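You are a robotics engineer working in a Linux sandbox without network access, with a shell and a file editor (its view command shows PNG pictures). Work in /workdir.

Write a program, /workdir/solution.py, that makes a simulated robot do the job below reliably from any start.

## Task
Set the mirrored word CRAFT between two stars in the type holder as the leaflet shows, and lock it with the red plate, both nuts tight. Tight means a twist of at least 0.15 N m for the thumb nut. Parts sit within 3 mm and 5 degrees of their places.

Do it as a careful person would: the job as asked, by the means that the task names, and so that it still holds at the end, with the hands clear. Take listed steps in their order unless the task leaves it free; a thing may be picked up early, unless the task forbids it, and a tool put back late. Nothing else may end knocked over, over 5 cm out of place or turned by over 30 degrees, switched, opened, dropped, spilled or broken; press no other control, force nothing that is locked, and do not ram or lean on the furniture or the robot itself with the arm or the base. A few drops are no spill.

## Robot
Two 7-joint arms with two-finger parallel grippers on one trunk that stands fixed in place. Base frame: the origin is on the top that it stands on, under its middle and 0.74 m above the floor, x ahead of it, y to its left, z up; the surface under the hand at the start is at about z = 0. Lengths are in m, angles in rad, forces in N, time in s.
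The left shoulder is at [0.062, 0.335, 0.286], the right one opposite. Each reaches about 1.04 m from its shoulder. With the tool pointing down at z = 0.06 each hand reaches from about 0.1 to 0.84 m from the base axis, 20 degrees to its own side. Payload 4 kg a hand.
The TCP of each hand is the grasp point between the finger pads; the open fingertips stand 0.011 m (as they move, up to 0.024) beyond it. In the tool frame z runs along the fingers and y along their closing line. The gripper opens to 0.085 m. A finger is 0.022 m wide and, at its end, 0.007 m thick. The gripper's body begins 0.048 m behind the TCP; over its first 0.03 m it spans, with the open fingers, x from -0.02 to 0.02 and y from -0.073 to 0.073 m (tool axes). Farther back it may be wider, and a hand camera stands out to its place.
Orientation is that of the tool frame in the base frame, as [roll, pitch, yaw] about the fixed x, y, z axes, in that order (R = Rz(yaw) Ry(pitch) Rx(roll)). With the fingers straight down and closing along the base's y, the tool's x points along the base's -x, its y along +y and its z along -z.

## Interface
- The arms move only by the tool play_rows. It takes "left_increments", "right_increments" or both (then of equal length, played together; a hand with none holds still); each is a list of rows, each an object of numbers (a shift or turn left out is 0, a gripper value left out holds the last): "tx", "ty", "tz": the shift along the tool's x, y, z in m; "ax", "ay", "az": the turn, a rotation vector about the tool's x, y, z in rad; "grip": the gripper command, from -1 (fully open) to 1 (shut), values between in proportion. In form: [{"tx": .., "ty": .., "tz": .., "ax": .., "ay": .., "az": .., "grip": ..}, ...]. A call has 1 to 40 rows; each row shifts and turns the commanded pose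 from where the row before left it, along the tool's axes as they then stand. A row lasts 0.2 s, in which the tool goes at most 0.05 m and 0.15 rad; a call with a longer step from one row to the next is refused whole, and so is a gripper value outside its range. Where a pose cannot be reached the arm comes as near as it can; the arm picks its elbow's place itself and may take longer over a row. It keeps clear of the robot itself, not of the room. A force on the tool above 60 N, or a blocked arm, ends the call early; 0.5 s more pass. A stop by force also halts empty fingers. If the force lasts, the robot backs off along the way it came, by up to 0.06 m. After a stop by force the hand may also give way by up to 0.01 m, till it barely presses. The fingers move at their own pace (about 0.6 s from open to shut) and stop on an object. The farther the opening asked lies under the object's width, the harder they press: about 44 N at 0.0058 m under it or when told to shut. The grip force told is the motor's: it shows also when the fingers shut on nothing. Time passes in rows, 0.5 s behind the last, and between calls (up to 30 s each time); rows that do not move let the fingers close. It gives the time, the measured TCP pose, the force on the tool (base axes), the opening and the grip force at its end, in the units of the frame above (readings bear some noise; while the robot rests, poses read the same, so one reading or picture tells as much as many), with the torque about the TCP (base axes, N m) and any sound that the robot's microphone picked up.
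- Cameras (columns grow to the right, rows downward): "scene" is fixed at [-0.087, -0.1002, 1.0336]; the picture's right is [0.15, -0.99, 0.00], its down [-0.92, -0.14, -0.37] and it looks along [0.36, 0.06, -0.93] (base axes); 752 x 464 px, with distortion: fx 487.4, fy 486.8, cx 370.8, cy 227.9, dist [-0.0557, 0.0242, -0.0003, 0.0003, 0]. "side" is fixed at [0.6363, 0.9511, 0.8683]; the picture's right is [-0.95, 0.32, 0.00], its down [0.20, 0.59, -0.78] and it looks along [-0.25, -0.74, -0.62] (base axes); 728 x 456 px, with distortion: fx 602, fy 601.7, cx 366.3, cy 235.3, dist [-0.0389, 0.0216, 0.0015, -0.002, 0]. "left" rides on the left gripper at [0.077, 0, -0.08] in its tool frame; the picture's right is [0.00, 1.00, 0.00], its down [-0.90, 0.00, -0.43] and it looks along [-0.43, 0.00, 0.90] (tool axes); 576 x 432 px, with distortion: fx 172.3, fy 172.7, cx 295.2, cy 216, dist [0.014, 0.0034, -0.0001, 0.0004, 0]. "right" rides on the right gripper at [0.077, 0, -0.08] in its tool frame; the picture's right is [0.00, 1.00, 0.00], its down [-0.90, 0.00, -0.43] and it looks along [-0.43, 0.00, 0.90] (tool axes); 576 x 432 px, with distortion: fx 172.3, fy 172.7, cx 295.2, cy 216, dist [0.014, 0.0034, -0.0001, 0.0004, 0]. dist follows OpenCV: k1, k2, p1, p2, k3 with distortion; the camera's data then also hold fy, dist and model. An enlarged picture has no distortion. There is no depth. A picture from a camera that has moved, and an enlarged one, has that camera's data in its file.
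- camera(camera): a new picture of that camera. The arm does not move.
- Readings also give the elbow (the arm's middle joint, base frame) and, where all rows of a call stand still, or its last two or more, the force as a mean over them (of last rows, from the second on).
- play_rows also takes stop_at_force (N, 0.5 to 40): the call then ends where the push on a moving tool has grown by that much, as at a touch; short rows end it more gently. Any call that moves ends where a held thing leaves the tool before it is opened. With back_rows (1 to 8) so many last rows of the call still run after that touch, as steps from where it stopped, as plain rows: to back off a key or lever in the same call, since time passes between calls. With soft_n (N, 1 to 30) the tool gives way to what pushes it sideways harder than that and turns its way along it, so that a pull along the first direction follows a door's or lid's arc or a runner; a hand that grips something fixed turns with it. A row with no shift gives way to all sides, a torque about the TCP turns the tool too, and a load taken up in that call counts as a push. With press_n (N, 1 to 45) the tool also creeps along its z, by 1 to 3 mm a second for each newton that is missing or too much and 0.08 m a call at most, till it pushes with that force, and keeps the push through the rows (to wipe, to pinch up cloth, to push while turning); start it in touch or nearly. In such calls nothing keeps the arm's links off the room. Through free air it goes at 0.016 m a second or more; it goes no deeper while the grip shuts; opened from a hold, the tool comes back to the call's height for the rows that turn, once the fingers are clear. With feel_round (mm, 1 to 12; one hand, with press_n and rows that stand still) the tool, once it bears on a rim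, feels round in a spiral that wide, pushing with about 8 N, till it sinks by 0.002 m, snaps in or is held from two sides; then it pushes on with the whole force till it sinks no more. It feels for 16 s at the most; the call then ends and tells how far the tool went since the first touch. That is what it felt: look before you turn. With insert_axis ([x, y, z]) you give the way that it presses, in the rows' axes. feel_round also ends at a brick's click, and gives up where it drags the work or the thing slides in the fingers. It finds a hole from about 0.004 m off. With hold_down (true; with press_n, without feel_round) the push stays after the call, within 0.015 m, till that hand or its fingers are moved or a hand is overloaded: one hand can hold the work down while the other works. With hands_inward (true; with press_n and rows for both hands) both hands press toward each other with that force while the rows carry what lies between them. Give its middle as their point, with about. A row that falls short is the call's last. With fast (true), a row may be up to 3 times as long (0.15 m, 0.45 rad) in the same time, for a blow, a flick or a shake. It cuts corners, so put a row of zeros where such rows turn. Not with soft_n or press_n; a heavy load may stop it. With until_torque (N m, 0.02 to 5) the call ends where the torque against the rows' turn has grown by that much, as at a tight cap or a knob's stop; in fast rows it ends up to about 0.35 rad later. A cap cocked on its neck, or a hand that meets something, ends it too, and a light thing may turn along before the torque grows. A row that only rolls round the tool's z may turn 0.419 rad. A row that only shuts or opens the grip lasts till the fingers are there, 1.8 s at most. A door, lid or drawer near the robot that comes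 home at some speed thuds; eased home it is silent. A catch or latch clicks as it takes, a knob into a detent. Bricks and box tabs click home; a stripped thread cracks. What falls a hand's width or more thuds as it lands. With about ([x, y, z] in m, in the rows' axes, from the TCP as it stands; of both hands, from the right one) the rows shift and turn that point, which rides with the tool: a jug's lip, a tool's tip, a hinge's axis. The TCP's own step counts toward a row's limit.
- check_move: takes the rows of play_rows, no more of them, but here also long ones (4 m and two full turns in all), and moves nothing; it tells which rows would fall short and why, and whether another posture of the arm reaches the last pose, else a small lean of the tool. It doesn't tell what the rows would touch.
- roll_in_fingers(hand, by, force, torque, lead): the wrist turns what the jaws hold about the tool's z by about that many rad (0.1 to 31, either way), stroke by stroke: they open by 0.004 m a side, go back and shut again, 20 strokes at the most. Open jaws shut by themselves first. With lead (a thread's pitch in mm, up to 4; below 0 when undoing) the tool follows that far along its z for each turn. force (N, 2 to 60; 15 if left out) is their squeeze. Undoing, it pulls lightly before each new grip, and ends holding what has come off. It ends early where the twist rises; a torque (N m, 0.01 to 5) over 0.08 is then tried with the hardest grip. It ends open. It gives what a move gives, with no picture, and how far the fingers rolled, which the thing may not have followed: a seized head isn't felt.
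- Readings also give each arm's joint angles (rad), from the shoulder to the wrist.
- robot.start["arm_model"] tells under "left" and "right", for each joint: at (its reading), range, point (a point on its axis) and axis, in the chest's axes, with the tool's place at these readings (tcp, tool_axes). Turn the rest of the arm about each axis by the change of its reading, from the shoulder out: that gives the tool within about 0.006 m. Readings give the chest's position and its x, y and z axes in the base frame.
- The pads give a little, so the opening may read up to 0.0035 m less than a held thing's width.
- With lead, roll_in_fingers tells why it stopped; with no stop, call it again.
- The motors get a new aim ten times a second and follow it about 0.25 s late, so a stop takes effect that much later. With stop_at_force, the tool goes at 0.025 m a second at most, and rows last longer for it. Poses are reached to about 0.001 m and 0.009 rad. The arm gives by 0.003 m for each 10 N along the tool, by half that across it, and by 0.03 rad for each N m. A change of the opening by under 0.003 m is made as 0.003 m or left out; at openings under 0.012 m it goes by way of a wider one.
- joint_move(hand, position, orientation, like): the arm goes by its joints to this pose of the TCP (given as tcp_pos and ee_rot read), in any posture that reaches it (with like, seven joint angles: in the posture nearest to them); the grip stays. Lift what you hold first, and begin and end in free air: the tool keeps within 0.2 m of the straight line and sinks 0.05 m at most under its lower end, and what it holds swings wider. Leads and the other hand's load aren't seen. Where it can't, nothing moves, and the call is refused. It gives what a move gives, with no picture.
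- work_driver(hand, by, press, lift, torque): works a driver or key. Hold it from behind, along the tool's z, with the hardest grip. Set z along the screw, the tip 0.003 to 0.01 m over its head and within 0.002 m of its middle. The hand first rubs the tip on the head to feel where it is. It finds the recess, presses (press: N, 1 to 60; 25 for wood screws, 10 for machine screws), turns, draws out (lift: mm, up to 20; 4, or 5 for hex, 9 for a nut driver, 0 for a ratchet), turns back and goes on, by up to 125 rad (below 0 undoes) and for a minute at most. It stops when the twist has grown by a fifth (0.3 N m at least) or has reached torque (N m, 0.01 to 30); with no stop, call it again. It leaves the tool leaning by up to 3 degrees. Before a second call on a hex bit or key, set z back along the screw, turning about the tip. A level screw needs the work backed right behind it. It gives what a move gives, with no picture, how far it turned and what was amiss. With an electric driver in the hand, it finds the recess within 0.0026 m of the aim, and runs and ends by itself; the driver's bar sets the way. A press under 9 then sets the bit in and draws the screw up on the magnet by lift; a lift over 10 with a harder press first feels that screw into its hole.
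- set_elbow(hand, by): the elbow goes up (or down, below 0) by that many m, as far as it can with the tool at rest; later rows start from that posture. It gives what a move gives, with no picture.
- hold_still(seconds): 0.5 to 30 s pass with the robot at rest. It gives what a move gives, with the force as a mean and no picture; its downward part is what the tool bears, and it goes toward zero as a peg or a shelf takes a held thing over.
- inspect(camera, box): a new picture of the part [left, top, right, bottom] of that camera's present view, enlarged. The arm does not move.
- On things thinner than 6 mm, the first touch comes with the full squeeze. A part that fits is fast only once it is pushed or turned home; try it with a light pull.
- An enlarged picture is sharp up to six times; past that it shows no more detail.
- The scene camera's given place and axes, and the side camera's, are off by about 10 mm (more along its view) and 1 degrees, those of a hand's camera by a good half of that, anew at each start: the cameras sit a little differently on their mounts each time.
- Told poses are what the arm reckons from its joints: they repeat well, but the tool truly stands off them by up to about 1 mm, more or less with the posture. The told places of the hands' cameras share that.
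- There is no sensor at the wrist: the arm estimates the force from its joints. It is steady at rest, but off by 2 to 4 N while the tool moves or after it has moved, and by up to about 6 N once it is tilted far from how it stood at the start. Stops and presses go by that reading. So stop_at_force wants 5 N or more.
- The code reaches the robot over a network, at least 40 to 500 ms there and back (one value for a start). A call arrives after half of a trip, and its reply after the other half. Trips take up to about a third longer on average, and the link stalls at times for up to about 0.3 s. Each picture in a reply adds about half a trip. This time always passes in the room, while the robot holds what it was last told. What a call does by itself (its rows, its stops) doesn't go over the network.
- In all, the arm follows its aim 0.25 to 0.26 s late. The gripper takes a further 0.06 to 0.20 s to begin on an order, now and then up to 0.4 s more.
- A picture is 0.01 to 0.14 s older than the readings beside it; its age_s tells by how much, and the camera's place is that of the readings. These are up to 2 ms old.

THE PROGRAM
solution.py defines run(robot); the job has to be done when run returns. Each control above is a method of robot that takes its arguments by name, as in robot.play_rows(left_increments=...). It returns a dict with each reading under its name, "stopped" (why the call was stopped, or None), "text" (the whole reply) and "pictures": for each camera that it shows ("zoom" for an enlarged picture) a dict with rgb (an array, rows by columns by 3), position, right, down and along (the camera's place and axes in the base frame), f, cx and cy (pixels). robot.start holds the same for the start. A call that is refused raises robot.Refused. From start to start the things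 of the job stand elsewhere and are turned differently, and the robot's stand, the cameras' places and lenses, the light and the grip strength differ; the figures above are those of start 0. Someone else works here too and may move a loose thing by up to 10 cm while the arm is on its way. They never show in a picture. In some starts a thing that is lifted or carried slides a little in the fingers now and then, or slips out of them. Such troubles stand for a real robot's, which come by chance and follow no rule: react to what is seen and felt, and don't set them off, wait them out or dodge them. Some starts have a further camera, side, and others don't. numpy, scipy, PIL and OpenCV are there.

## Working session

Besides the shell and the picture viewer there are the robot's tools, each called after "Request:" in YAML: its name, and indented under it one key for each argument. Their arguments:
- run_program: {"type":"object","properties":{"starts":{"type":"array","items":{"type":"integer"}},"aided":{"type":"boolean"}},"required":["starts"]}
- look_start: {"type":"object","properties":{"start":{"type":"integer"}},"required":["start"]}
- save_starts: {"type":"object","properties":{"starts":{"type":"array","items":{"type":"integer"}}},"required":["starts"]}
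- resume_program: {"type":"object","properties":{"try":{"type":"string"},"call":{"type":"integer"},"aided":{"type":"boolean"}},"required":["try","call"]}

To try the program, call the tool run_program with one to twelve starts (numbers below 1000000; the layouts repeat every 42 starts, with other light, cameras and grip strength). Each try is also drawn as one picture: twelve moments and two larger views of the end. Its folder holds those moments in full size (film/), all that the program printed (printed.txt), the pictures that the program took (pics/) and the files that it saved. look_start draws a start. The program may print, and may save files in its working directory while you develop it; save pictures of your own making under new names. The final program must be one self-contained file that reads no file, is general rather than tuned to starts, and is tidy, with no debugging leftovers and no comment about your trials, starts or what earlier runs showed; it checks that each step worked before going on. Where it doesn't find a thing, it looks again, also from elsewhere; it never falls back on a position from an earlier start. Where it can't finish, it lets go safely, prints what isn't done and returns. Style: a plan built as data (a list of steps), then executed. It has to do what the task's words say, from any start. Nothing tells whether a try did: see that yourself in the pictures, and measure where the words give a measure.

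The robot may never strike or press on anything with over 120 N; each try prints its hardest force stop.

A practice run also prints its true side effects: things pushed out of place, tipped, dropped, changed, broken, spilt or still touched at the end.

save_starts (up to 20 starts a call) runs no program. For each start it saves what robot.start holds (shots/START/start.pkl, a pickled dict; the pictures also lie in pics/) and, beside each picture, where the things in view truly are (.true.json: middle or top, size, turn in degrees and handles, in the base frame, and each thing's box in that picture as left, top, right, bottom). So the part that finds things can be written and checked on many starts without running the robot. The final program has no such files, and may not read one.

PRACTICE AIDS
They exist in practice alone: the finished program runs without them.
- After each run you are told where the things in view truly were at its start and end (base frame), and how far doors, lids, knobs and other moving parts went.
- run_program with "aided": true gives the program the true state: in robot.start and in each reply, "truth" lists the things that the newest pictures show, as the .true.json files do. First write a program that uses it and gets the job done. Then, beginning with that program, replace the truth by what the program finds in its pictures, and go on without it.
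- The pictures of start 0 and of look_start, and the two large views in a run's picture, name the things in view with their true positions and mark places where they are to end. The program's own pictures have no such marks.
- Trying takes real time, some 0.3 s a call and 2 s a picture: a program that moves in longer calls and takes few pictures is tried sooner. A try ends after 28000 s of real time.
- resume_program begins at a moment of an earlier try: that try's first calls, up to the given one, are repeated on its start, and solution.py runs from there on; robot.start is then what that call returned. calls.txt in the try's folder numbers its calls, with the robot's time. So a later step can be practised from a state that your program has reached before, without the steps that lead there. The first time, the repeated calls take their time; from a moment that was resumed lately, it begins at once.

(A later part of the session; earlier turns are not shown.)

```bash
cd /workdir/dev && cat p4_job.py
```

```text
# ---------------------------------------------------------------- handling things

ATTEMPTS = 5            # for each step
HOVER = 0.05            # how high the underside of a load travels over the table
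TOUCH = 8               # the force (N) that ends a guarded move
TIGHT = 0.35            # the twist (N m) to which the nuts are tightened
ROUND_NUT = 0.033       # the opening at which the fingers swing freely round a nut
RETRIES = [shift(x * MM, y * MM) for x, y in ((0, 0), (0, 0), (0, 0.8), (0, -0.8), (0.8, 0), (-0.8, 0))]
LOOSELY = (0.0008, 0.0008, 0.001, 0.012, 0.012, 0.012)
CLOSELY = (0.0005, 0.0004, 0.001, 0.008, 0.008, 0.008)


@dataclass
class Grip:
    """A way to hold a thing."""
    pose: np.ndarray    # of the tool, in the thing's frame
    width: float
    final: bool         # whether the thing can be put in its place from this grip
    cost: float


def grip_at(width, tips, yaw, lean, final, along=0):
    """A grip with the lowest corner of the fingertips at a given height (mm) on the thing."""
    height = tips + 8 * np.cos(lean) + 11 * abs(np.sin(lean))
    pose = tool_pose(along * MM, 0, height * MM, yaw, lean) @ shift(z=0.008 - fingertip(width * MM))
    return Grip(pose, width * MM, final, 2 * abs(lean) + 3 * (not final))


def grips_for(model):
    leans = np.radians([0, 8, 16, 24, 32, 40, 48, -8, -16, -24])
    if model is PLATE:
        return [grip_at(PLATE_WIDTH, 1.5, yaw, lean, abs(lean) < 0.3) for yaw in (0, np.pi) for lean in leans[:4]]
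    if model is NUT:
        return [grip_at(NUT_WIDTH, 3, yaw, lean, lean == 0) for yaw in np.arange(12) * np.pi / 6 for lean in leans]
    width = BLOCK_WIDTH[model.name]
    clear_of_neighbour = (22 - width) / 2 + 1
    return ([grip_at(BLOCK_BODY, 12, yaw, 0, True, clear_of_neighbour) for yaw in (0, np.pi)]
            + [grip_at(width if k % 2 else BLOCK_BODY, 11, k * np.pi / 2, lean, False)
               for k in range(4) for lean in leans])


def hovering(tool, height=HOVER):
    """The pose drawn back along the fingers till it is about that much higher."""
    return tool @ shift(z=-height / max(-tool[2, 2], 0.7))


def overviews(cell, tool, model):
    """Poses, turned like the tool, from which the holder is in view past a load of that kind."""
    middle = upright(cell.one(HOLDER).pose, 0.14)
    lean = cell.arms[0].posture(tool)[4]
    level = tool_pose(*middle[:3, 3], heading(tool @ DOWN))
    offsets = [shift(y=side * 0.065) for side in (-1, 1)] if model is PLATE else [shift(-0.042)]
    return [level @ offset @ turn(y=lean) for offset in offsets]


def best_overview(cell, arm, tool, model, obstacles, balls):
    return min(((arm.strain([pose], obstacles, balls), pose) for pose in overviews(cell, tool, model)),
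               key=first)


def picking_strain(cell, arm, thing, pose, grip):
    tool = pose @ grip.pose
    obstacles = cell.obstacles(arm, [thing], other_parked=True)
    balls = arm.balls(grip.width + 0.014, thing if thing.model is not PLATE else None, inverse(grip.pose))
    return arm.strain([hovering(tool, height) for height in (0, HOVER / 2, HOVER)], obstacles, balls)


def placing_strain(cell, arm, thing, grip, seat):
    tool = cell.one(HOLDER).pose @ seat @ grip.pose
    obstacles = cell.obstacles(arm, cell.things, other_parked=True)
    balls = arm.balls(grip.width, thing, inverse(grip.pose))
    return (arm.strain([tool, raised(tool, HOVER)], obstacles, balls)
            + 0.5 * best_overview(cell, arm, tool, thing.model, obstacles, balls)[0])


def direct_options(cell, thing, pose, seats):
    """(cost, arm, grip, seat) for each way to take the thing from the pose straight to its place."""
    for arm in cell.arms:
        placings = {}
        for grip in (grip for grip in grips_for(thing.model) if grip.final):
            cost = picking_strain(cell, arm, thing, pose, grip) + grip.cost + 0.6 * (arm is not cell.active)
            for seat in seats if cost < np.inf else []:
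                key = (seat @ grip.pose).round(4).tobytes()
                if key not in placings:
                    placings[key] = placing_strain(cell, arm, thing, grip, seat)
                if placings[key] < np.inf:
                    yield cost + placings[key], arm, grip, seat


def free_spots(cell, arm, thing, grip):
    """(strain, pose) for clear places on the table where the arm can set the thing down, the nearest first."""
    solids = solids_of(other for other in cell.things if other is not thing) + TRUNK
    room = 0.055 + thing.model.solids[0].half[0]
    places = [shift(x, y) for x in np.arange(0.18, 0.64, 0.03) for y in np.arange(-0.27, 0.28, 0.03)]
    for place in sorted(places, key=lambda place: apart(place, thing.pose)):
        if distance(place, solids) > room:
            for pose in turned(place @ turn(z=heading(thing.pose)), 2 * np.pi, np.pi / 4):
                strain = picking_strain(cell, arm, thing, pose, grip)
                if strain < np.inf:
                    yield strain, pose


def choose(cell, model, seats):
    """The best way on for a loose thing of this kind: (thing, arm, grip, goal).

    The goal is one of the seats, or, if the grip is not a final one, a spot from where a final one works.
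    """
    options = [(cost, thing, arm, grip, seat) for thing in cell.loose(model)
               for cost, arm, grip, seat in direct_options(cell, thing, thing.pose, seats)]
    if not options:
        picks = [(picking_strain(cell, arm, thing, thing.pose, grip) + grip.cost, thing, arm, grip)
                 for thing in cell.loose(model) for arm in cell.arms for grip in grips_for(model)]
        for cost, thing, arm, grip in sorted(picks, key=first)[:4]:
            for strain, pose in islice(free_spots(cell, arm, thing, grip), 400) if cost < np.inf else ():
                onward = min((option[0] for option in direct_options(cell, thing, pose, seats)), default=np.inf)
                if onward < np.inf:
                    options.append((cost + strain + onward, thing, arm, replace(grip, final=False), pose))
                    if strain + onward < 1:
                        break
            if options:
                break
    if not options:
        raise Setback(f"no way is found to bring the {model.name} to its place")
    return min(options, key=first)[1:]


def approach(cell, arm, thing, grip):
    """Hover over the thing and measure it; tells whether it is as it was thought to be."""
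    expected = thing.pose
    arm.grip(grip.width + 0.014)
    arm.travel(hovering(expected @ grip.pose))
    if thing.model is PLATE:
        cell.measure_plate(arm)
    else:
        found = cell.recognise(arm, expected)
        if found.model is not thing.model:
            cell.forget(thing)
            cell.things.append(found)
            return False
        thing.pose = found.pose if thing.model is not NUT else shift(*found.pose[:3, 3] - expected[:3, 3]) @ expected
    return near(thing.pose, expected, 0.015, 0.2)


def descend(arm, tool, name):
    """Bring the open fingers down round a thing."""
    if apart(arm.pose, hovering(tool)) > 0.03:
        arm.travel(hovering(tool))
    arm.straight(hovering(tool, 0.024))
    arm.settle(hovering(tool, 0.024), LOOSELY)
    if arm.straight(tool, 0.004, stop_at_force=TOUCH):
        raise arm.failure(tool, f"met something on its way down to the {name}")


def take(arm, thing, grip):
    descend(arm, thing.pose @ grip.pose, thing.model.name)
    arm.grip(0)
    if not -0.0045 < arm.opening - grip.width < 0.002:
        raise Setback(f"the fingers did not close on the {thing.model.name}")
    hold = inverse(arm.pose) @ thing.pose
    arm.load, arm.hold = thing, shift(y=-hold[1, 3]) @ hold
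    arm.straight(hovering(arm.aim), 0.01)


def release(arm):
    arm.load = None
    arm.grip(min(arm.opening + 0.012, FULL_OPENING))
    arm.straight(hovering(arm.aim))


def put_down(arm, pose):
    tool = pose @ inverse(arm.hold)
    arm.travel(hovering(tool))
    if not arm.straight(hovering(tool, 0.006), 0.004, stop_at_force=TOUCH):
        arm.straight(raised(tool, -0.001), 0.001, stop_at_force=TOUCH)
    arm.load.pose = upright(arm.load.pose, 0)
    release(arm)


def fetch(cell, model, seats):
    """Get a thing of this kind into a grip from which it can be seated.  Gives the arm and the seat."""
    for _ in range(6):
        if not (cell.loose(model) and cell.all(HOLDER)):
            cell.survey(lambda: cell.loose(model) and cell.all(HOLDER))
        thing, arm, grip, goal = choose(cell, model, seats)
        cell.use(arm)
        if approach(cell, arm, thing, grip):
            take(arm, thing, grip)
            if grip.final:
                return arm, goal
            put_down(arm, goal)
    raise Setback(f"the {model.name} cannot be got hold of")


def view_holder(cell, arm, tool):
    """Measure the holder from over it, with the tool turned about as given."""
    for _ in range(3):
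        balls = arm.balls(arm.opening, arm.load, arm.hold)
        arm.travel(best_overview(cell, arm, tool, arm.load and arm.load.model, cell.obstacles(arm), balls)[1])
        if cell.measure_holder(arm):
            return
        cell.survey(lambda: cell.all(HOLDER), [arm])
    raise Setback("the holder does not stay where it is")


def lower_onto(cell, arm, seat, mouth):
    """Bring the load down into its seat; mouth is how high over that it is still free.  Gives the height left."""
    def goal(height):
        return raised(cell.one(HOLDER).pose @ seat @ inverse(arm.hold), height)

    above = HOVER - seat[2, 3]
    arm.travel(goal(above))
    arm.settle(goal(above), LOOSELY)
    if not arm.straight(goal(mouth), 0.004, stop_at_force=TOUCH):
        arm.settle(goal(mouth), CLOSELY)
        arm.straight(goal(0), 0.0015, stop_at_force=TOUCH)
    return arm.pose[2, 3] - goal(0)[2, 3]


def leave_seated(cell, arm, seat):
    """Let the load go in its seat."""
    thing = arm.load
    thing.seat, thing.pose = seat, cell.one(HOLDER).pose @ seat
    release(arm)
    return thing


def sits_well(thing, seat):
    miss = np.abs(step_between(seat, thing.seat))
    return thing.in_sight and miss[:2].max() < 0.002 and miss[5] < 0.07


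def nut_seat(end, height):
    return shift(end * STUD_X * MM, 0, height * MM)


def turning_tool(cell, end, height, yaw):
    """The tool's pose round a nut whose underside is at that height (mm) on its stud."""
    return cell.one(HOLDER).pose @ nut_seat(end, height) @ grip_at(NUT_WIDTH, 3.5, yaw, 0, True).pose


def turning_options(cell, end):
    """(cost, arm, yaw, swing) for each range in which a wrist can swing to and fro over the stud."""
    yaws, balls = np.arange(24) * np.pi / 12, hand_balls(0.04)
    for arm in cell.arms:
        obstacles = cell.obstacles(arm, cell.seated() + cell.all(HOLDER), other_parked=True)
        tools = [turning_tool(cell, end, PLATE_TOP, yaw) for yaw in yaws]
        strains = np.array([arm.strain([tool, raised(tool, HOVER)], obstacles, balls) for tool in tools])
        for start, steps in product(range(len(yaws)), (10, 8, 6, 4)):
            spin = arm.posture(tools[start - steps // 2])[3]
            cost = strains[start - np.arange(steps + 1)].max() + 0.2 * abs(spin) - 0.15 * steps
            if cost < np.inf:
                yield cost + 0.6 * (arm is not cell.active), arm, yaws[start], yaws[steps]


# ---------------------------------------------------------------- the steps

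def block_seat(index):
    """Where a block belongs: the row starts at the holder's free end."""
    widths = [BLOCK_WIDTH[glyph] for glyph in WORD[::-1]]
    play = (SLOT_ROOM - sum(widths)) / 2 if index == len(WORD) - 1 else 0
    return shift((sum(widths[:index]) + widths[index] / 2 + play - SLOT_ROOM / 2) * MM, 0, SLOT_FLOOR * MM)


def locate_leaflet(cell):
    """The leaflet and the wall behind it are what the arms have to keep clear of."""
    for arm in cell.arms:
        arm.straight(raised(arm.pose, SURVEY_HEIGHT - arm.pose[2, 3]), 0.03)
    for bearing in (None, 0.2, -0.1, -0.4):
        for arm in cell.arms if bearing else ():
            arm.travel(arm.pose_at([0.4, bearing * arm.outward, SURVEY_HEIGHT, 0, 0.3]))
        score, pose = max(map(cell.find_leaflet, cell.all_views()), key=first)
        if score > 0.42:
            return cell.note(LEAFLET, pose)
    raise Setback("the leaflet cannot be found")


def locate_parts(cell):
    needed = [BLOCKS[glyph] for glyph in WORD] + [HOLDER, PLATE, NUT, NUT]
    cell.survey(lambda: all(len(cell.all(model)) >= needed.count(model) for model in needed))


def set_block(cell, index):
    model, seat = BLOCKS[WORD[::-1][index]], block_seat(index)
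    arm, _ = fetch(cell, model, [seat])
    half = BLOCK_WIDTH[model.name] / 2 * MM
    for offset in RETRIES:
        view_holder(cell, arm, cell.one(HOLDER).pose @ seat @ inverse(arm.hold))
        cell.measure_load(arm)
        row_end = max([-SLOT_ROOM / 2 * MM] + [thing.seat[0, 3] + thing.model.solids[0].half[0] for thing in cell.seated()])
        play = min(0.002, (SLOT_ROOM / 2 * MM - row_end) / 2 - half)
        entry = shift(row_end + play + half - seat[0, 3], 0, 0.0005) @ seat
        left = lower_onto(cell, arm, offset @ entry, (HOLDER_TOP - SLOT_FLOOR + 2) * MM)
        if left < 0.004:
            break
        arm.straight(raised(arm.pose, 0.03))
    else:
        raise Setback(f"block {model.name} does not go into the slot")
    if index < len(WORD) - 1:
        slide = cell.one(HOLDER).pose[:3, 0] * (seat[0, 3] - entry[0, 3] - 0.0003)
        arm.straight(shift(*slide) @ raised(arm.aim, max(left, 0)), 0.001, stop_at_force=TOUCH)
    block = leave_seated(cell, arm, seat)
    view_holder(cell, arm, arm.pose)
    if not sits_well(block, seat):
        block.seat = None
        raise Setback(f"block {model.name} does not sit in its place")


def lay_plate(cell):
    seats = [shift(z=HOLDER_TOP * MM) @ turn(z=yaw) for yaw in (0, np.pi)]
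    arm, seat = fetch(cell, PLATE, seats)
    for offset in RETRIES:
        view_holder(cell, arm, cell.one(HOLDER).pose @ seat @ inverse(arm.hold))
        cell.measure_load(arm)
        if lower_onto(cell, arm, offset @ seat, (STUD_TOP - HOLDER_TOP + 4) * MM) < 0.003:
            break
        arm.straight(raised(arm.pose, 0.03))
    else:
        raise Setback("the plate does not go down over the studs")
    leave_seated(cell, arm, seat)
    view_holder(cell, arm, arm.pose)


def start_nut(cell, end):
    seats = [nut_seat(end, THREAD_TOP + 0.5) @ turn(z=yaw) for yaw in np.arange(12) * np.pi / 6]
    arm, seat = fetch(cell, NUT, seats)
    for offset in RETRIES:
        view_holder(cell, arm, cell.one(HOLDER).pose @ seat @ inverse(arm.hold))
        cell.measure_load(arm)
        if lower_onto(cell, arm, offset @ seat, (STUD_TOP - THREAD_TOP + 2) * MM) < 0.002:
            break
        arm.straight(raised(arm.pose, 0.03))
    else:
        raise Setback("the nut does not go onto the stud")
    leave_seated(cell, arm, nut_seat(end, THREAD_TOP))


def tighten_nut(cell, end):
    """Run the nut down with a light grip, which slips when it is home, then tighten it."""
    nut = min((thing for thing in cell.seated() if thing.model is NUT), key=lambda nut: -end * nut.seat[0, 3])
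    _, arm, yaw, swing = min(turning_options(cell, end), key=first, default=[None] * 4)
    if arm is None:
        raise Setback("there is no room to turn the nut")

    def tool(yaw, drop=0.0):
        return turning_tool(cell, end, nut.seat[2, 3] / MM - drop, yaw)

    def swing_wrist(start, stop, drop=0.0):
        shares = np.linspace(0, 1, int(abs(stop - start) / 0.35) + 2)
        if arm.play([tool(start + (stop - start) * share, drop * share) for share in shares]):
            raise Setback("the wrist is hindered from turning the nut")
        nut.seat = raised(nut.seat, -drop * MM)

    cell.use(arm)
    arm.grip(ROUND_NUT)
    view_holder(cell, arm, tool(yaw))
    descend(arm, tool(yaw), "nut")
    while (way_down := nut.seat[2, 3] / MM - PLATE_TOP) > 0.2:
        arm.grip((NUT_WIDTH - 1.8) * MM)
        if arm.opening < (NUT_WIDTH - 1.3) * MM:
            raise Setback("the nut is not between the fingers")
        swing_wrist(yaw, yaw - swing, min(PITCH * swing / (2 * np.pi), way_down))
        arm.grip(ROUND_NUT)
        swing_wrist(yaw - swing, yaw)
    for _ in range(int(25 / swing)):
        reply = arm.call("roll_in_fingers", hand=arm.side, by=swing - 0.2, torque=TIGHT, lead=PITCH)
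        if "torque asked" in (reply["stopped"] or ""):
            break
        swing_wrist(yaw - step_between(tool(yaw), arm.pose)[5], yaw)
    else:
        raise Setback("the nut does not get tight")
    arm.straight(raised(arm.aim, 0.02))
    arm.grip(0.012)
    arm.straight(raised(arm.aim, -0.016), 0.002, stop_at_force=6)
    underside = arm.pose[2, 3] - fingertip(arm.opening) - NUT_TOP * MM
    arm.straight(raised(arm.aim, 0.04))
    dbg("underside", underside)
    if underside > (PLATE_TOP + 2) * MM:
        nut.seat[2, 3] = underside
        raise Setback("the nut is stuck above the plate")


def let_go(cell):
    """Get the fingers up and empty; a load is set down on a clear spot."""
    for arm in cell.arms:
        if not arm.load and arm.opening < 0.06:
            arm.grip(arm.opening + 0.012)
        if arm.pose[2, 3] < 0.08:
            arm.straight(hovering(arm.pose, 0.085 - arm.pose[2, 3]))
        if arm.load:
            grip = Grip(inverse(arm.hold), arm.opening, False, 0)
            places = islice(free_spots(cell, arm, arm.load, grip), 100)
            put_down(arm, min(places, key=first, default=(0, upright(arm.load.pose, 0)))[1])


def recover(cell):
    """After a setback, let go and take a fresh look from over the place."""
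    let_go(cell)
    arm = cell.active
    if arm and arm.calibrated:
        above = tool_pose(*arm.pose[:2, 3], 0.22, heading(arm.pose @ DOWN))
        if arm.strain([above], cell.obstacles(arm), arm.balls(arm.opening)) < np.inf:
            arm.travel(above)
            cell.scan(arm)


def stand_clear(cell):
    let_go(cell)
    for arm in sorted(cell.arms, key=lambda arm: arm is not cell.active):
        cell.park(arm)


PLAN = [
    ("find the leaflet", locate_leaflet),
    ("find the parts", locate_parts),
    *((f"set block {index + 1}, {glyph}", set_block, index) for index, glyph in enumerate(WORD[::-1])),
    ("lay the plate on", lay_plate),
    ("put a nut on the stud at the free end", start_nut, -1),
    ("tighten the nut at the free end", tighten_nut, -1),
    ("put a nut on the stud at the handle", start_nut, 1),
    ("tighten the nut at the handle", tighten_nut, 1),
    ("take the hands away", stand_clear),
]


def carry_out(cell, title, action, *arguments):
    """Do a step, trying afresh after setbacks; tells whether it got done."""
    for attempt in range(ATTEMPTS):
        try:
            if attempt:
                recover(cell)
            action(cell, *arguments)
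        except Setback as setback:
            print(f"Setback in '{title}': {setback}")
        else:
            print(f"Done: {title}")
            return True
    return False


def run(robot):
    cell = Cell(robot)
    for number, step in enumerate(PLAN):
        if not carry_out(cell, *step):
            carry_out(cell, *PLAN[-1])
            print("Not done:", "; ".join(title for title, *_ in PLAN[number:-1] or PLAN[-1:]))
            return
```

```bash
cd /workdir/dev && cat p3_cell.py
```

```text
# ---------------------------------------------------------------- knowing where things are

SURVEY_HEIGHT = 0.32
CALIBRATION_VIEWS = ((0, 0.04, 0, 0.2), (-1.5, 0.04, 0.04, 0.085), (0, 0.077, 0, 0.08), (0, 0, 0, 0.075),
                     (1.5, 0.04, -0.04, 0.085))     # the tool's turn, and the block ahead of, beside and below it
FLAT = (0.003, 0.003, 0.0005, 0.002, 0.002, 0.1)        # how far a fit may move a thing that stands on the table
LEVEL = (0.003, 0.003, 0.0015, 0.002, 0.002, 0.1)       # ... a long one, whose size tells its height
ASKEW = (0.003, 0.003, 0.004, 0.05, 0.05, 0.1)          # ... one that may stand on something else
ROUGHLY = (0.005, 0.005, 0.008, 0.01, 0.01, 0.05)       # ... one seen from afar
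UNSURE = (0.01, 0.01, 0.012, 0.015, 0.015, 0.1)         # ... one seen by a camera that is not calibrated
GRIPPED = (0.002, 0.0003, 0.0001, 0.002, 0.003, 0.01)   # ... one between the fingers
SLIPPED = (0.003, 0.0003, 0.003, 0.002, 0.05, 0.01)     # ... one that has slid between them


@dataclass(eq=False)
class Thing:
    model: Model
    pose: np.ndarray
    seat: np.ndarray = None     # its pose in the holder's frame, once it has been put there
    astray: bool = False        # whether it has to be found anew
    in_sight: bool = False      # whether the last look at the holder showed it in its seat

    def solids(self):
        return [solid.at(self.pose) for solid in self.model.solids]

    def surroundings(self, margin):
        """Corners of a box round a small thing, for aiming a camera."""
        return replace(self.model.solids[0], radius=margin).at(self.pose).corners()


def solids_of(things):
    return [solid for thing in things for solid in thing.solids()]


def distance(pose, solids):
    return min((solid.distance(pose[:3, 3]) for solid in solids), default=np.inf)


def small_places(view):
    """Where there seem to be blocks, nuts or other small things."""
    places = [place for model, least in ((SPOT, 0.4), (NUT, 0.5))
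              for place in spots(view, model, upright(view.pose, 0), 0.6, least)]
    return [place for place in places if view.shows(raised(place, 0.015)[:3, 3]).all()]


def face_edges(model):
    """The edges that still show when a block has neighbours."""
    return model.edges[model.edges[:, 13] == 0]


class Cell:
    """The robot and what it knows of the things round it."""

    def __init__(self, robot):
        self.robot = robot
        self.readings = dict(robot.start)
        self.arms = [Arm(self, "left"), Arm(self, "right")]
        self.active = None
        self.things = []

    def all(self, model):
        return [thing for thing in self.things if thing.model is model and not thing.astray]

    def one(self, model):
        return next(iter(self.all(model)), None)

    def loose(self, model):
        return [thing for thing in self.all(model) if thing.seat is None]

    def seated(self):
        return [thing for thing in self.things if thing.seat is not None]

    def forget(self, thing):
        self.things.remove(thing)

    def other(self, arm):
        return self.arms[arm is self.arms[0]]

    def fixtures(self, arm):
        """What stays where it is, each solid with the berth that it is to be given."""
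        fixed = [(solid, 0.025) for solid in (*TRUNK, arm.column)]
        for leaflet in self.all(LEAFLET):
            fixed += [(solid, 0.03) for solid in leaflet.solids()] + [(WALL.at(leaflet.pose), 0.05)]
        return fixed

    def obstacles(self, arm, ignore=(), other_parked=False):
        other = self.other(arm)
        things = [thing for thing in self.things if thing not in (arm.load, *ignore) and thing.model is not LEAFLET]
        return (self.fixtures(arm) + [(solid, 0.008) for solid in solids_of(things)]
                + [(solid, 0.05) for solid in other.solids(self.parking(other) if other_parked else None)])

    def parking(self, arm):
        """A posture out of the other arm's way and well clear of the wall."""
        postures = np.array([(radius, bearing * arm.outward, height, 0, 0) for bearing in (0.9, 0.6, 0.3, 0, -0.3)
                             for radius, height in ((0.36, 0.2), (0.41, 0.33), (0.3, 0.13))])
        solids, berths = zip(*self.fixtures(arm))
        room = (arm.slack(postures, solids, hand_balls(FULL_OPENING))[1] / berths).min(1)
        return postures[np.argmax(np.minimum(room, 1.5))]

    def park(self, arm):
        pose = arm.pose_at(self.parking(arm))
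        if not near(arm.pose, pose, 0.02, 0.03):
            arm.travel(pose)

    def use(self, arm):
        """Make room for the arm, and have its camera ready for measuring."""
        self.park(self.other(arm))
        self.active = arm
        if not arm.calibrated:
            self.calibrate(arm)

    # -- finding

    def note(self, model, pose):
        """Record where one of the large things is; what is seated in the holder goes with it."""
        large = Thing(model, pose)
        mistaken = [spot for spot in self.all(SPOT) if distance(spot.pose, large.solids()) < 0.015]
        self.things = [thing for thing in self.things if thing.model is not model and thing not in mistaken] + [large]
        for thing in self.seated() if model is HOLDER else ():
            thing.pose = pose @ thing.seat

    def holder_look(self):
        """The holder's model with what is seated in it painted on; plate and glyphs stand in for covered edges."""
        seated = sorted(self.seated(), key=lambda thing: thing.model is not PLATE)
        layers = [([carry(thing.seat, np.c_[line, np.zeros(len(line))] * MM)[:, :2] / MM for line in lines], colour)
                  for thing in seated for lines, colour in thing.model.paint]
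        look = replace(HOLDER, paint=HOLDER.paint + layers, window=(60, 30 if layers else HOLDER_TOP, 384, 84))
        if seated and seated[0].model is PLATE:
            flanks = HOLDER.edges[np.abs(HOLDER.edges[:, 1]) > 0.027]
            outline = PLATE.edges[(np.abs(PLATE.edges[:, :2]) > (0.1, 0.02)).any(1)]
            glyphs = [moved(face_edges(thing.model), thing.seat) for thing in seated if thing.model.name in BLOCKS]
            look.edges = np.vstack([flanks, moved(outline, seated[0].seat), *glyphs])
        return look

    def all_views(self):
        """A new view from each camera, with the hands left out."""
        for name in sorted({"scene", "side"} & set(self.robot.start["pictures"])):
            view = View(self.robot.camera(camera=name)["pictures"][name])
            yield view.without(solid for arm in self.arms for solid in arm.solids()[3:])
        for arm in self.arms:
            yield arm.look().without(self.other(arm).solids())

    def find_leaflet(self, view):
        """Seek the leaflet, which stands ahead of the robot or to one side and faces the work."""
        stands = [turn(z=angle) @ shift(y=distance) for angle in np.radians(np.arange(-200, 21, 10))
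                  for distance in np.arange(0.25, 0.8, 0.1)]
        score, pose = best_match(view, LEAFLET, stands, np.array([0.75, 0.12]), 0.008)
        for _ in range(2):
            score, pose = best_match(view, LEAFLET, turned(pose, 0.21, 0.03), 0.03, 0.004)
        return score, pose

    def in_work_area(self, points):
        in_reach = [np.linalg.norm(points[..., :2] - arm.shoulder[:2], axis=-1) < 1.02 for arm in self.arms]
        before_wall = [WALL.at(leaflet.pose).distance(points) > 0.04 for leaflet in self.all(LEAFLET)]
        return np.all([in_reach[0] | in_reach[1], points[..., 0] > -0.08, *before_wall], axis=0)

    def find_large(self, arm, view, model, height):
        """Seek the holder or the plate in a wide view, and make sure of it in an enlarged one."""
        for _ in range(2):
            score, pose = search(view, model, upright(view.pose, height), 0.55, 0.005)
            whole = [replace(solid, radius=0.02).at(pose) for solid in model.solids]
            close = arm.look(np.vstack([solid.corners() for solid in whole])) if score > 0.55 else None
            if close is None:
                return None
            score, pose = search(close, model, pose, 0.02, 0.003, span=0.3)
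            pose, support, _ = fit([close], model.edges, pose, ROUGHLY, 0.006)
            if score > 0.6 and support > 0.55:
                return upright(pose, height)
            view = view.without(whole)

    def table_view(self, arm):
        """A wide view from the hand, cut down to the table; the leaflet's place is improved from it."""
        view = arm.look().without(TRUNK[:3] + [arm.column] + self.other(arm).solids())
        score, pose = self.find_leaflet(view)
        if score > (0.6 if self.all(LEAFLET) else 0.42):
            self.note(LEAFLET, pose)
        return view.without(solids_of(self.all(LEAFLET))).within(self.in_work_area)

    def scan(self, arm):
        """Take in all that the arm's camera sees from where it is."""
        view = self.table_view(arm)
        for model, height in ((PLATE, REST_TOP * MM), (HOLDER, 0)):
            if not self.all(model):
                pose = self.find_large(arm, view, self.holder_look() if model is HOLDER else model, height)
                if pose is not None:
                    self.note(model, pose)
            view = view.without(solids_of(self.loose(model)))
        if self.all(PLATE) and not self.all(REST):
            self.note(REST, upright(self.one(PLATE).pose, 0))
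        if self.seated() and not self.all(HOLDER):
            return
        view = view.without(solids_of(self.all(REST) + self.seated()))
        places = small_places(view)
        for thing in [thing for model in SMALL for thing in self.loose(model) if thing is not arm.load]:
            gone = thing.model is SPOT or all(apart(place, thing.pose) > 0.02 for place in places)
            if gone and view.shows(thing.surroundings(0.01)).all():
                self.forget(thing)
        for place in places:
            if distance(place, solids_of(self.things)) > 0.01:
                self.things.append(self.recognise(arm, place))

    def recognise(self, arm, place):
        """The small thing that stands about there; a mere spot if it is none of the known kinds."""
        best = Thing(SPOT, upright(place, 0)), 1.3
        view = arm.look(best[0].surroundings(0.015))
        for model in (NUT, *BLOCKS.values()) if view else ():
            score, pose = search(view, model, upright(place, 0), 0.026, 0.001)
            if score < 0.6:
                continue
            if model is BLOCKS["*"]:
                corners = np.vstack([replace(solid, radius=-0.0015).corners() for solid in model.solids])
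                pose = min(turned(pose, 2 * np.pi, 2 * np.pi / 5), key=lambda pose: view.paleness(carry(pose, corners)))
            spread = np.multiply(FLAT if arm.calibrated else UNSURE, (1, 1, 1, 1, 1, model is not NUT))
            found, support, _ = fit([view], model.edges, pose, spread, 0.005 if model is NUT else 0.002)
            if score + support > best[1]:
                best = Thing(model, upright(found, 0)), score + support
        return best[0]

    def viewpoints(self, arms):
        """Arms and poses from which, taken together, the whole table is seen."""
        for x, y, spin in ((0.44, 0.17, 1.6), (0.58, 0.1, 1.6), (0.3, 0, 0), (0.42, 0.02, -1.4), (0.47, 0.36, 0)):
            for arm in arms:
                pose = tool_pose(x, y * arm.outward, SURVEY_HEIGHT, spin * arm.outward)
                if arm.strain([pose], self.obstacles(arm, other_parked=True), hand_balls(FULL_OPENING)) < np.inf:
                    yield arm, pose

    def survey(self, enough, arms=None):
        """Look round with the hands, from one place after another, till enough is known."""
        for arm, pose in self.viewpoints(arms or self.arms):
            self.use(arm)
            arm.travel(pose)
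            self.scan(arm)
            if enough():
                return
        raise Setback("not everything that is needed can be found")

    # -- measuring

    def calibration_poses(self, arm, place):
        """(strain, pose) for views of a place from high and low, and from several sides."""
        obstacles, balls = self.obstacles(arm, other_parked=True), hand_balls(FULL_OPENING)
        facing = shift(*place[:3, 3]) @ turn(z=arm.posture(place @ DOWN)[1])
        for spin, ahead, aside, z in CALIBRATION_VIEWS:
            poses = {extra: facing @ turn(z=spin + extra) @ shift(-ahead, aside, z) @ DOWN
                     for extra in (0, -0.6, 0.6, -1.2, 1.2)}
            yield min(((arm.strain([pose], obstacles, balls) + abs(extra), pose) for extra, pose in poses.items()),
                      key=first)

    def calibration_block(self, arm):
        """A block that the arm can look at from all sides: one that is known, or else one that it finds."""
        def by_ease(things):
            costs = [sum(map(first, self.calibration_poses(arm, thing.pose))) + apart(thing.pose, arm.pose)
                     for thing in things]
            return [things[k] for k in np.argsort(costs) if costs[k] < np.inf]

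        for thing in by_ease([thing for thing in self.things if thing.model.name in BLOCKS]):
            return thing
        for _, pose in self.viewpoints([arm]):
            arm.travel(pose)
            for spot in by_ease([Thing(SPOT, place) for place in small_places(self.table_view(arm))]):
                thing = self.recognise(arm, spot.pose)
                if thing.model.name in BLOCKS:
                    return thing
        raise Setback(f"the {arm.side} hand finds no block to calibrate its camera on")

    def calibrate(self, arm):
        """Find how the camera truly sits on the hand, from several views of one block."""
        thing, marks, step = self.calibration_block(arm), [], np.zeros(9)

        def block(step):
            return thing.pose @ nudge([*step[6:8], 0, 0, 0, step[8]])

        def misses(step):
            return [m.misses(block(step), m.view.told @ nudge(step[:6])) for m in marks]

        for k in range(len(CALIBRATION_VIEWS)):
            arm.travel(list(self.calibration_poses(arm, block(step)))[k][1])
            view = arm.look(Thing(thing.model, block(step)).surroundings(0.015))
            score, guess = search(view, thing.model, block(step), 0.025, 0.001, span=0.6)
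            _, support, seen = fit([view], face_edges(thing.model), guess, UNSURE)
            if score < 0.5 or support < 0.6:
                if thing in self.loose(thing.model):
                    self.forget(thing)
                raise Setback(f"block {thing.model.name} is no longer where it was")
            marks += seen
            for tolerance in (0.01, 0.001, 0.0002):
                step = least_misses(lambda change: np.concatenate(misses(change)),
                                    np.array([0.008] * 3 + [0.012] * 3 + [0.02, 0.02, 0.1]), tolerance, step)
            arm.correction = nudge(step[:6])
        if agreement(marks, misses(step)) < 0.75:
            raise Setback("the views for calibrating the camera do not agree")
        arm.calibrated = True

    def close_ups(self, arm, pose, stretches, past_load=True):
        """Enlarged views of stretches (mm) along the holder or the plate."""
        boxes = (cuboid(stretch, (-32, 32), (0, 12)).at(pose).corners() for stretch in stretches)
        return [view for view in (arm.look(box, past_load) for box in boxes) if view is not None]

    def measure_plate(self, arm):
        """Measure the plate where it lies loose."""
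        plate = self.one(PLATE)
        score, pose = search(arm.look(), PLATE, plate.pose, 0.03, 0.002, span=0.6)
        views = self.close_ups(arm, pose, ((-125, -20), (20, 125))) if score > 0.6 else []
        fits = [fit(views, PLATE.edges, pose, ASKEW, 0.005)] if views else []
        if not fits or fits[0][1] < 0.5:
            self.forget(plate)
            raise Setback("the plate is no longer where it was")
        plate.pose = fits[0][0]

    def measure_holder(self, arm):
        """Measure the holder and all that is seated in it; tells whether it was about where it was thought to be."""
        holder = self.one(HOLDER)
        views = self.close_ups(arm, raised(holder.pose, HOLDER_TOP * MM), ((-126, -45), (-40, 40), (45, 126)))
        edges, fits = self.holder_look().edges, [(holder.pose, 0)]
        standing = [thing for thing in self.seated() if thing.model is not PLATE]
        covering = [thing for thing in standing if thing.model is NUT or self.loose(PLATE) == self.all(PLATE)]
        for along, span in ((0, 0.0015), (0, 0.005), (-0.006, 0.005), (0.006, 0.005)) if views else ():
            start = holder.pose @ shift(along)
            covered = [solid.at(start @ thing.seat) for thing in covering for solid in thing.model.solids]
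            fits.append(fit([view.without(covered) for view in views], edges, start, LEVEL, span)[:2])
            if fits[-1][1] > 0.7:
                break
        pose, support = max(fits, key=lambda f: f[1])
        if support < 0.45:
            holder.astray = True
            return False
        self.note(HOLDER, upright(pose, 0))
        for thing in standing:
            self.measure_seat(thing, views)
        return True

    def measure_seat(self, thing, views):
        covered = solids_of(nut for nut in self.seated() if nut.model is NUT and nut is not thing)
        views = [view.without(covered) for view in views]
        spread = np.multiply(FLAT, (1, 1, 0, 0, 0, thing.model is not NUT))
        pose, support, _ = fit(views, face_edges(thing.model), thing.pose, spread)
        thing.in_sight = support > 0.5
        if thing.in_sight:
            thing.pose, thing.seat = pose, inverse(self.one(HOLDER).pose) @ pose

    def measure_load(self, arm):
        """Measure how the load sits between the fingers."""
        load = arm.load
        if load.model is PLATE:
            views, guess = self.close_ups(arm, load.pose, ((-125, -20), (20, 125)), past_load=False), load.pose
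        else:
            views = [arm.look(load.surroundings(0.006), past_load=False)]
            guess = search(views[0], load.model, load.pose, 0.008, 0.001, span=0.01)[1]
        fits = []
        for start, spread, span in ((load.pose, GRIPPED, 0.0012), (load.pose, SLIPPED, 0.003), (guess, SLIPPED, 0.005)):
            spread = np.multiply(spread, (1, 1, 1, 1, 1, load.model is not NUT))
            fits.append(fit(views, load.model.edges, start, spread, span)[:2])
            if fits[-1][1] > 0.75:
                break
        pose, support = max(fits, key=lambda f: f[1])
        if support < 0.5:
            raise Setback(f"the {load.model.name} cannot be made out in the fingers")
        load.pose, arm.hold = pose, inverse(arm.pose) @ pose
```

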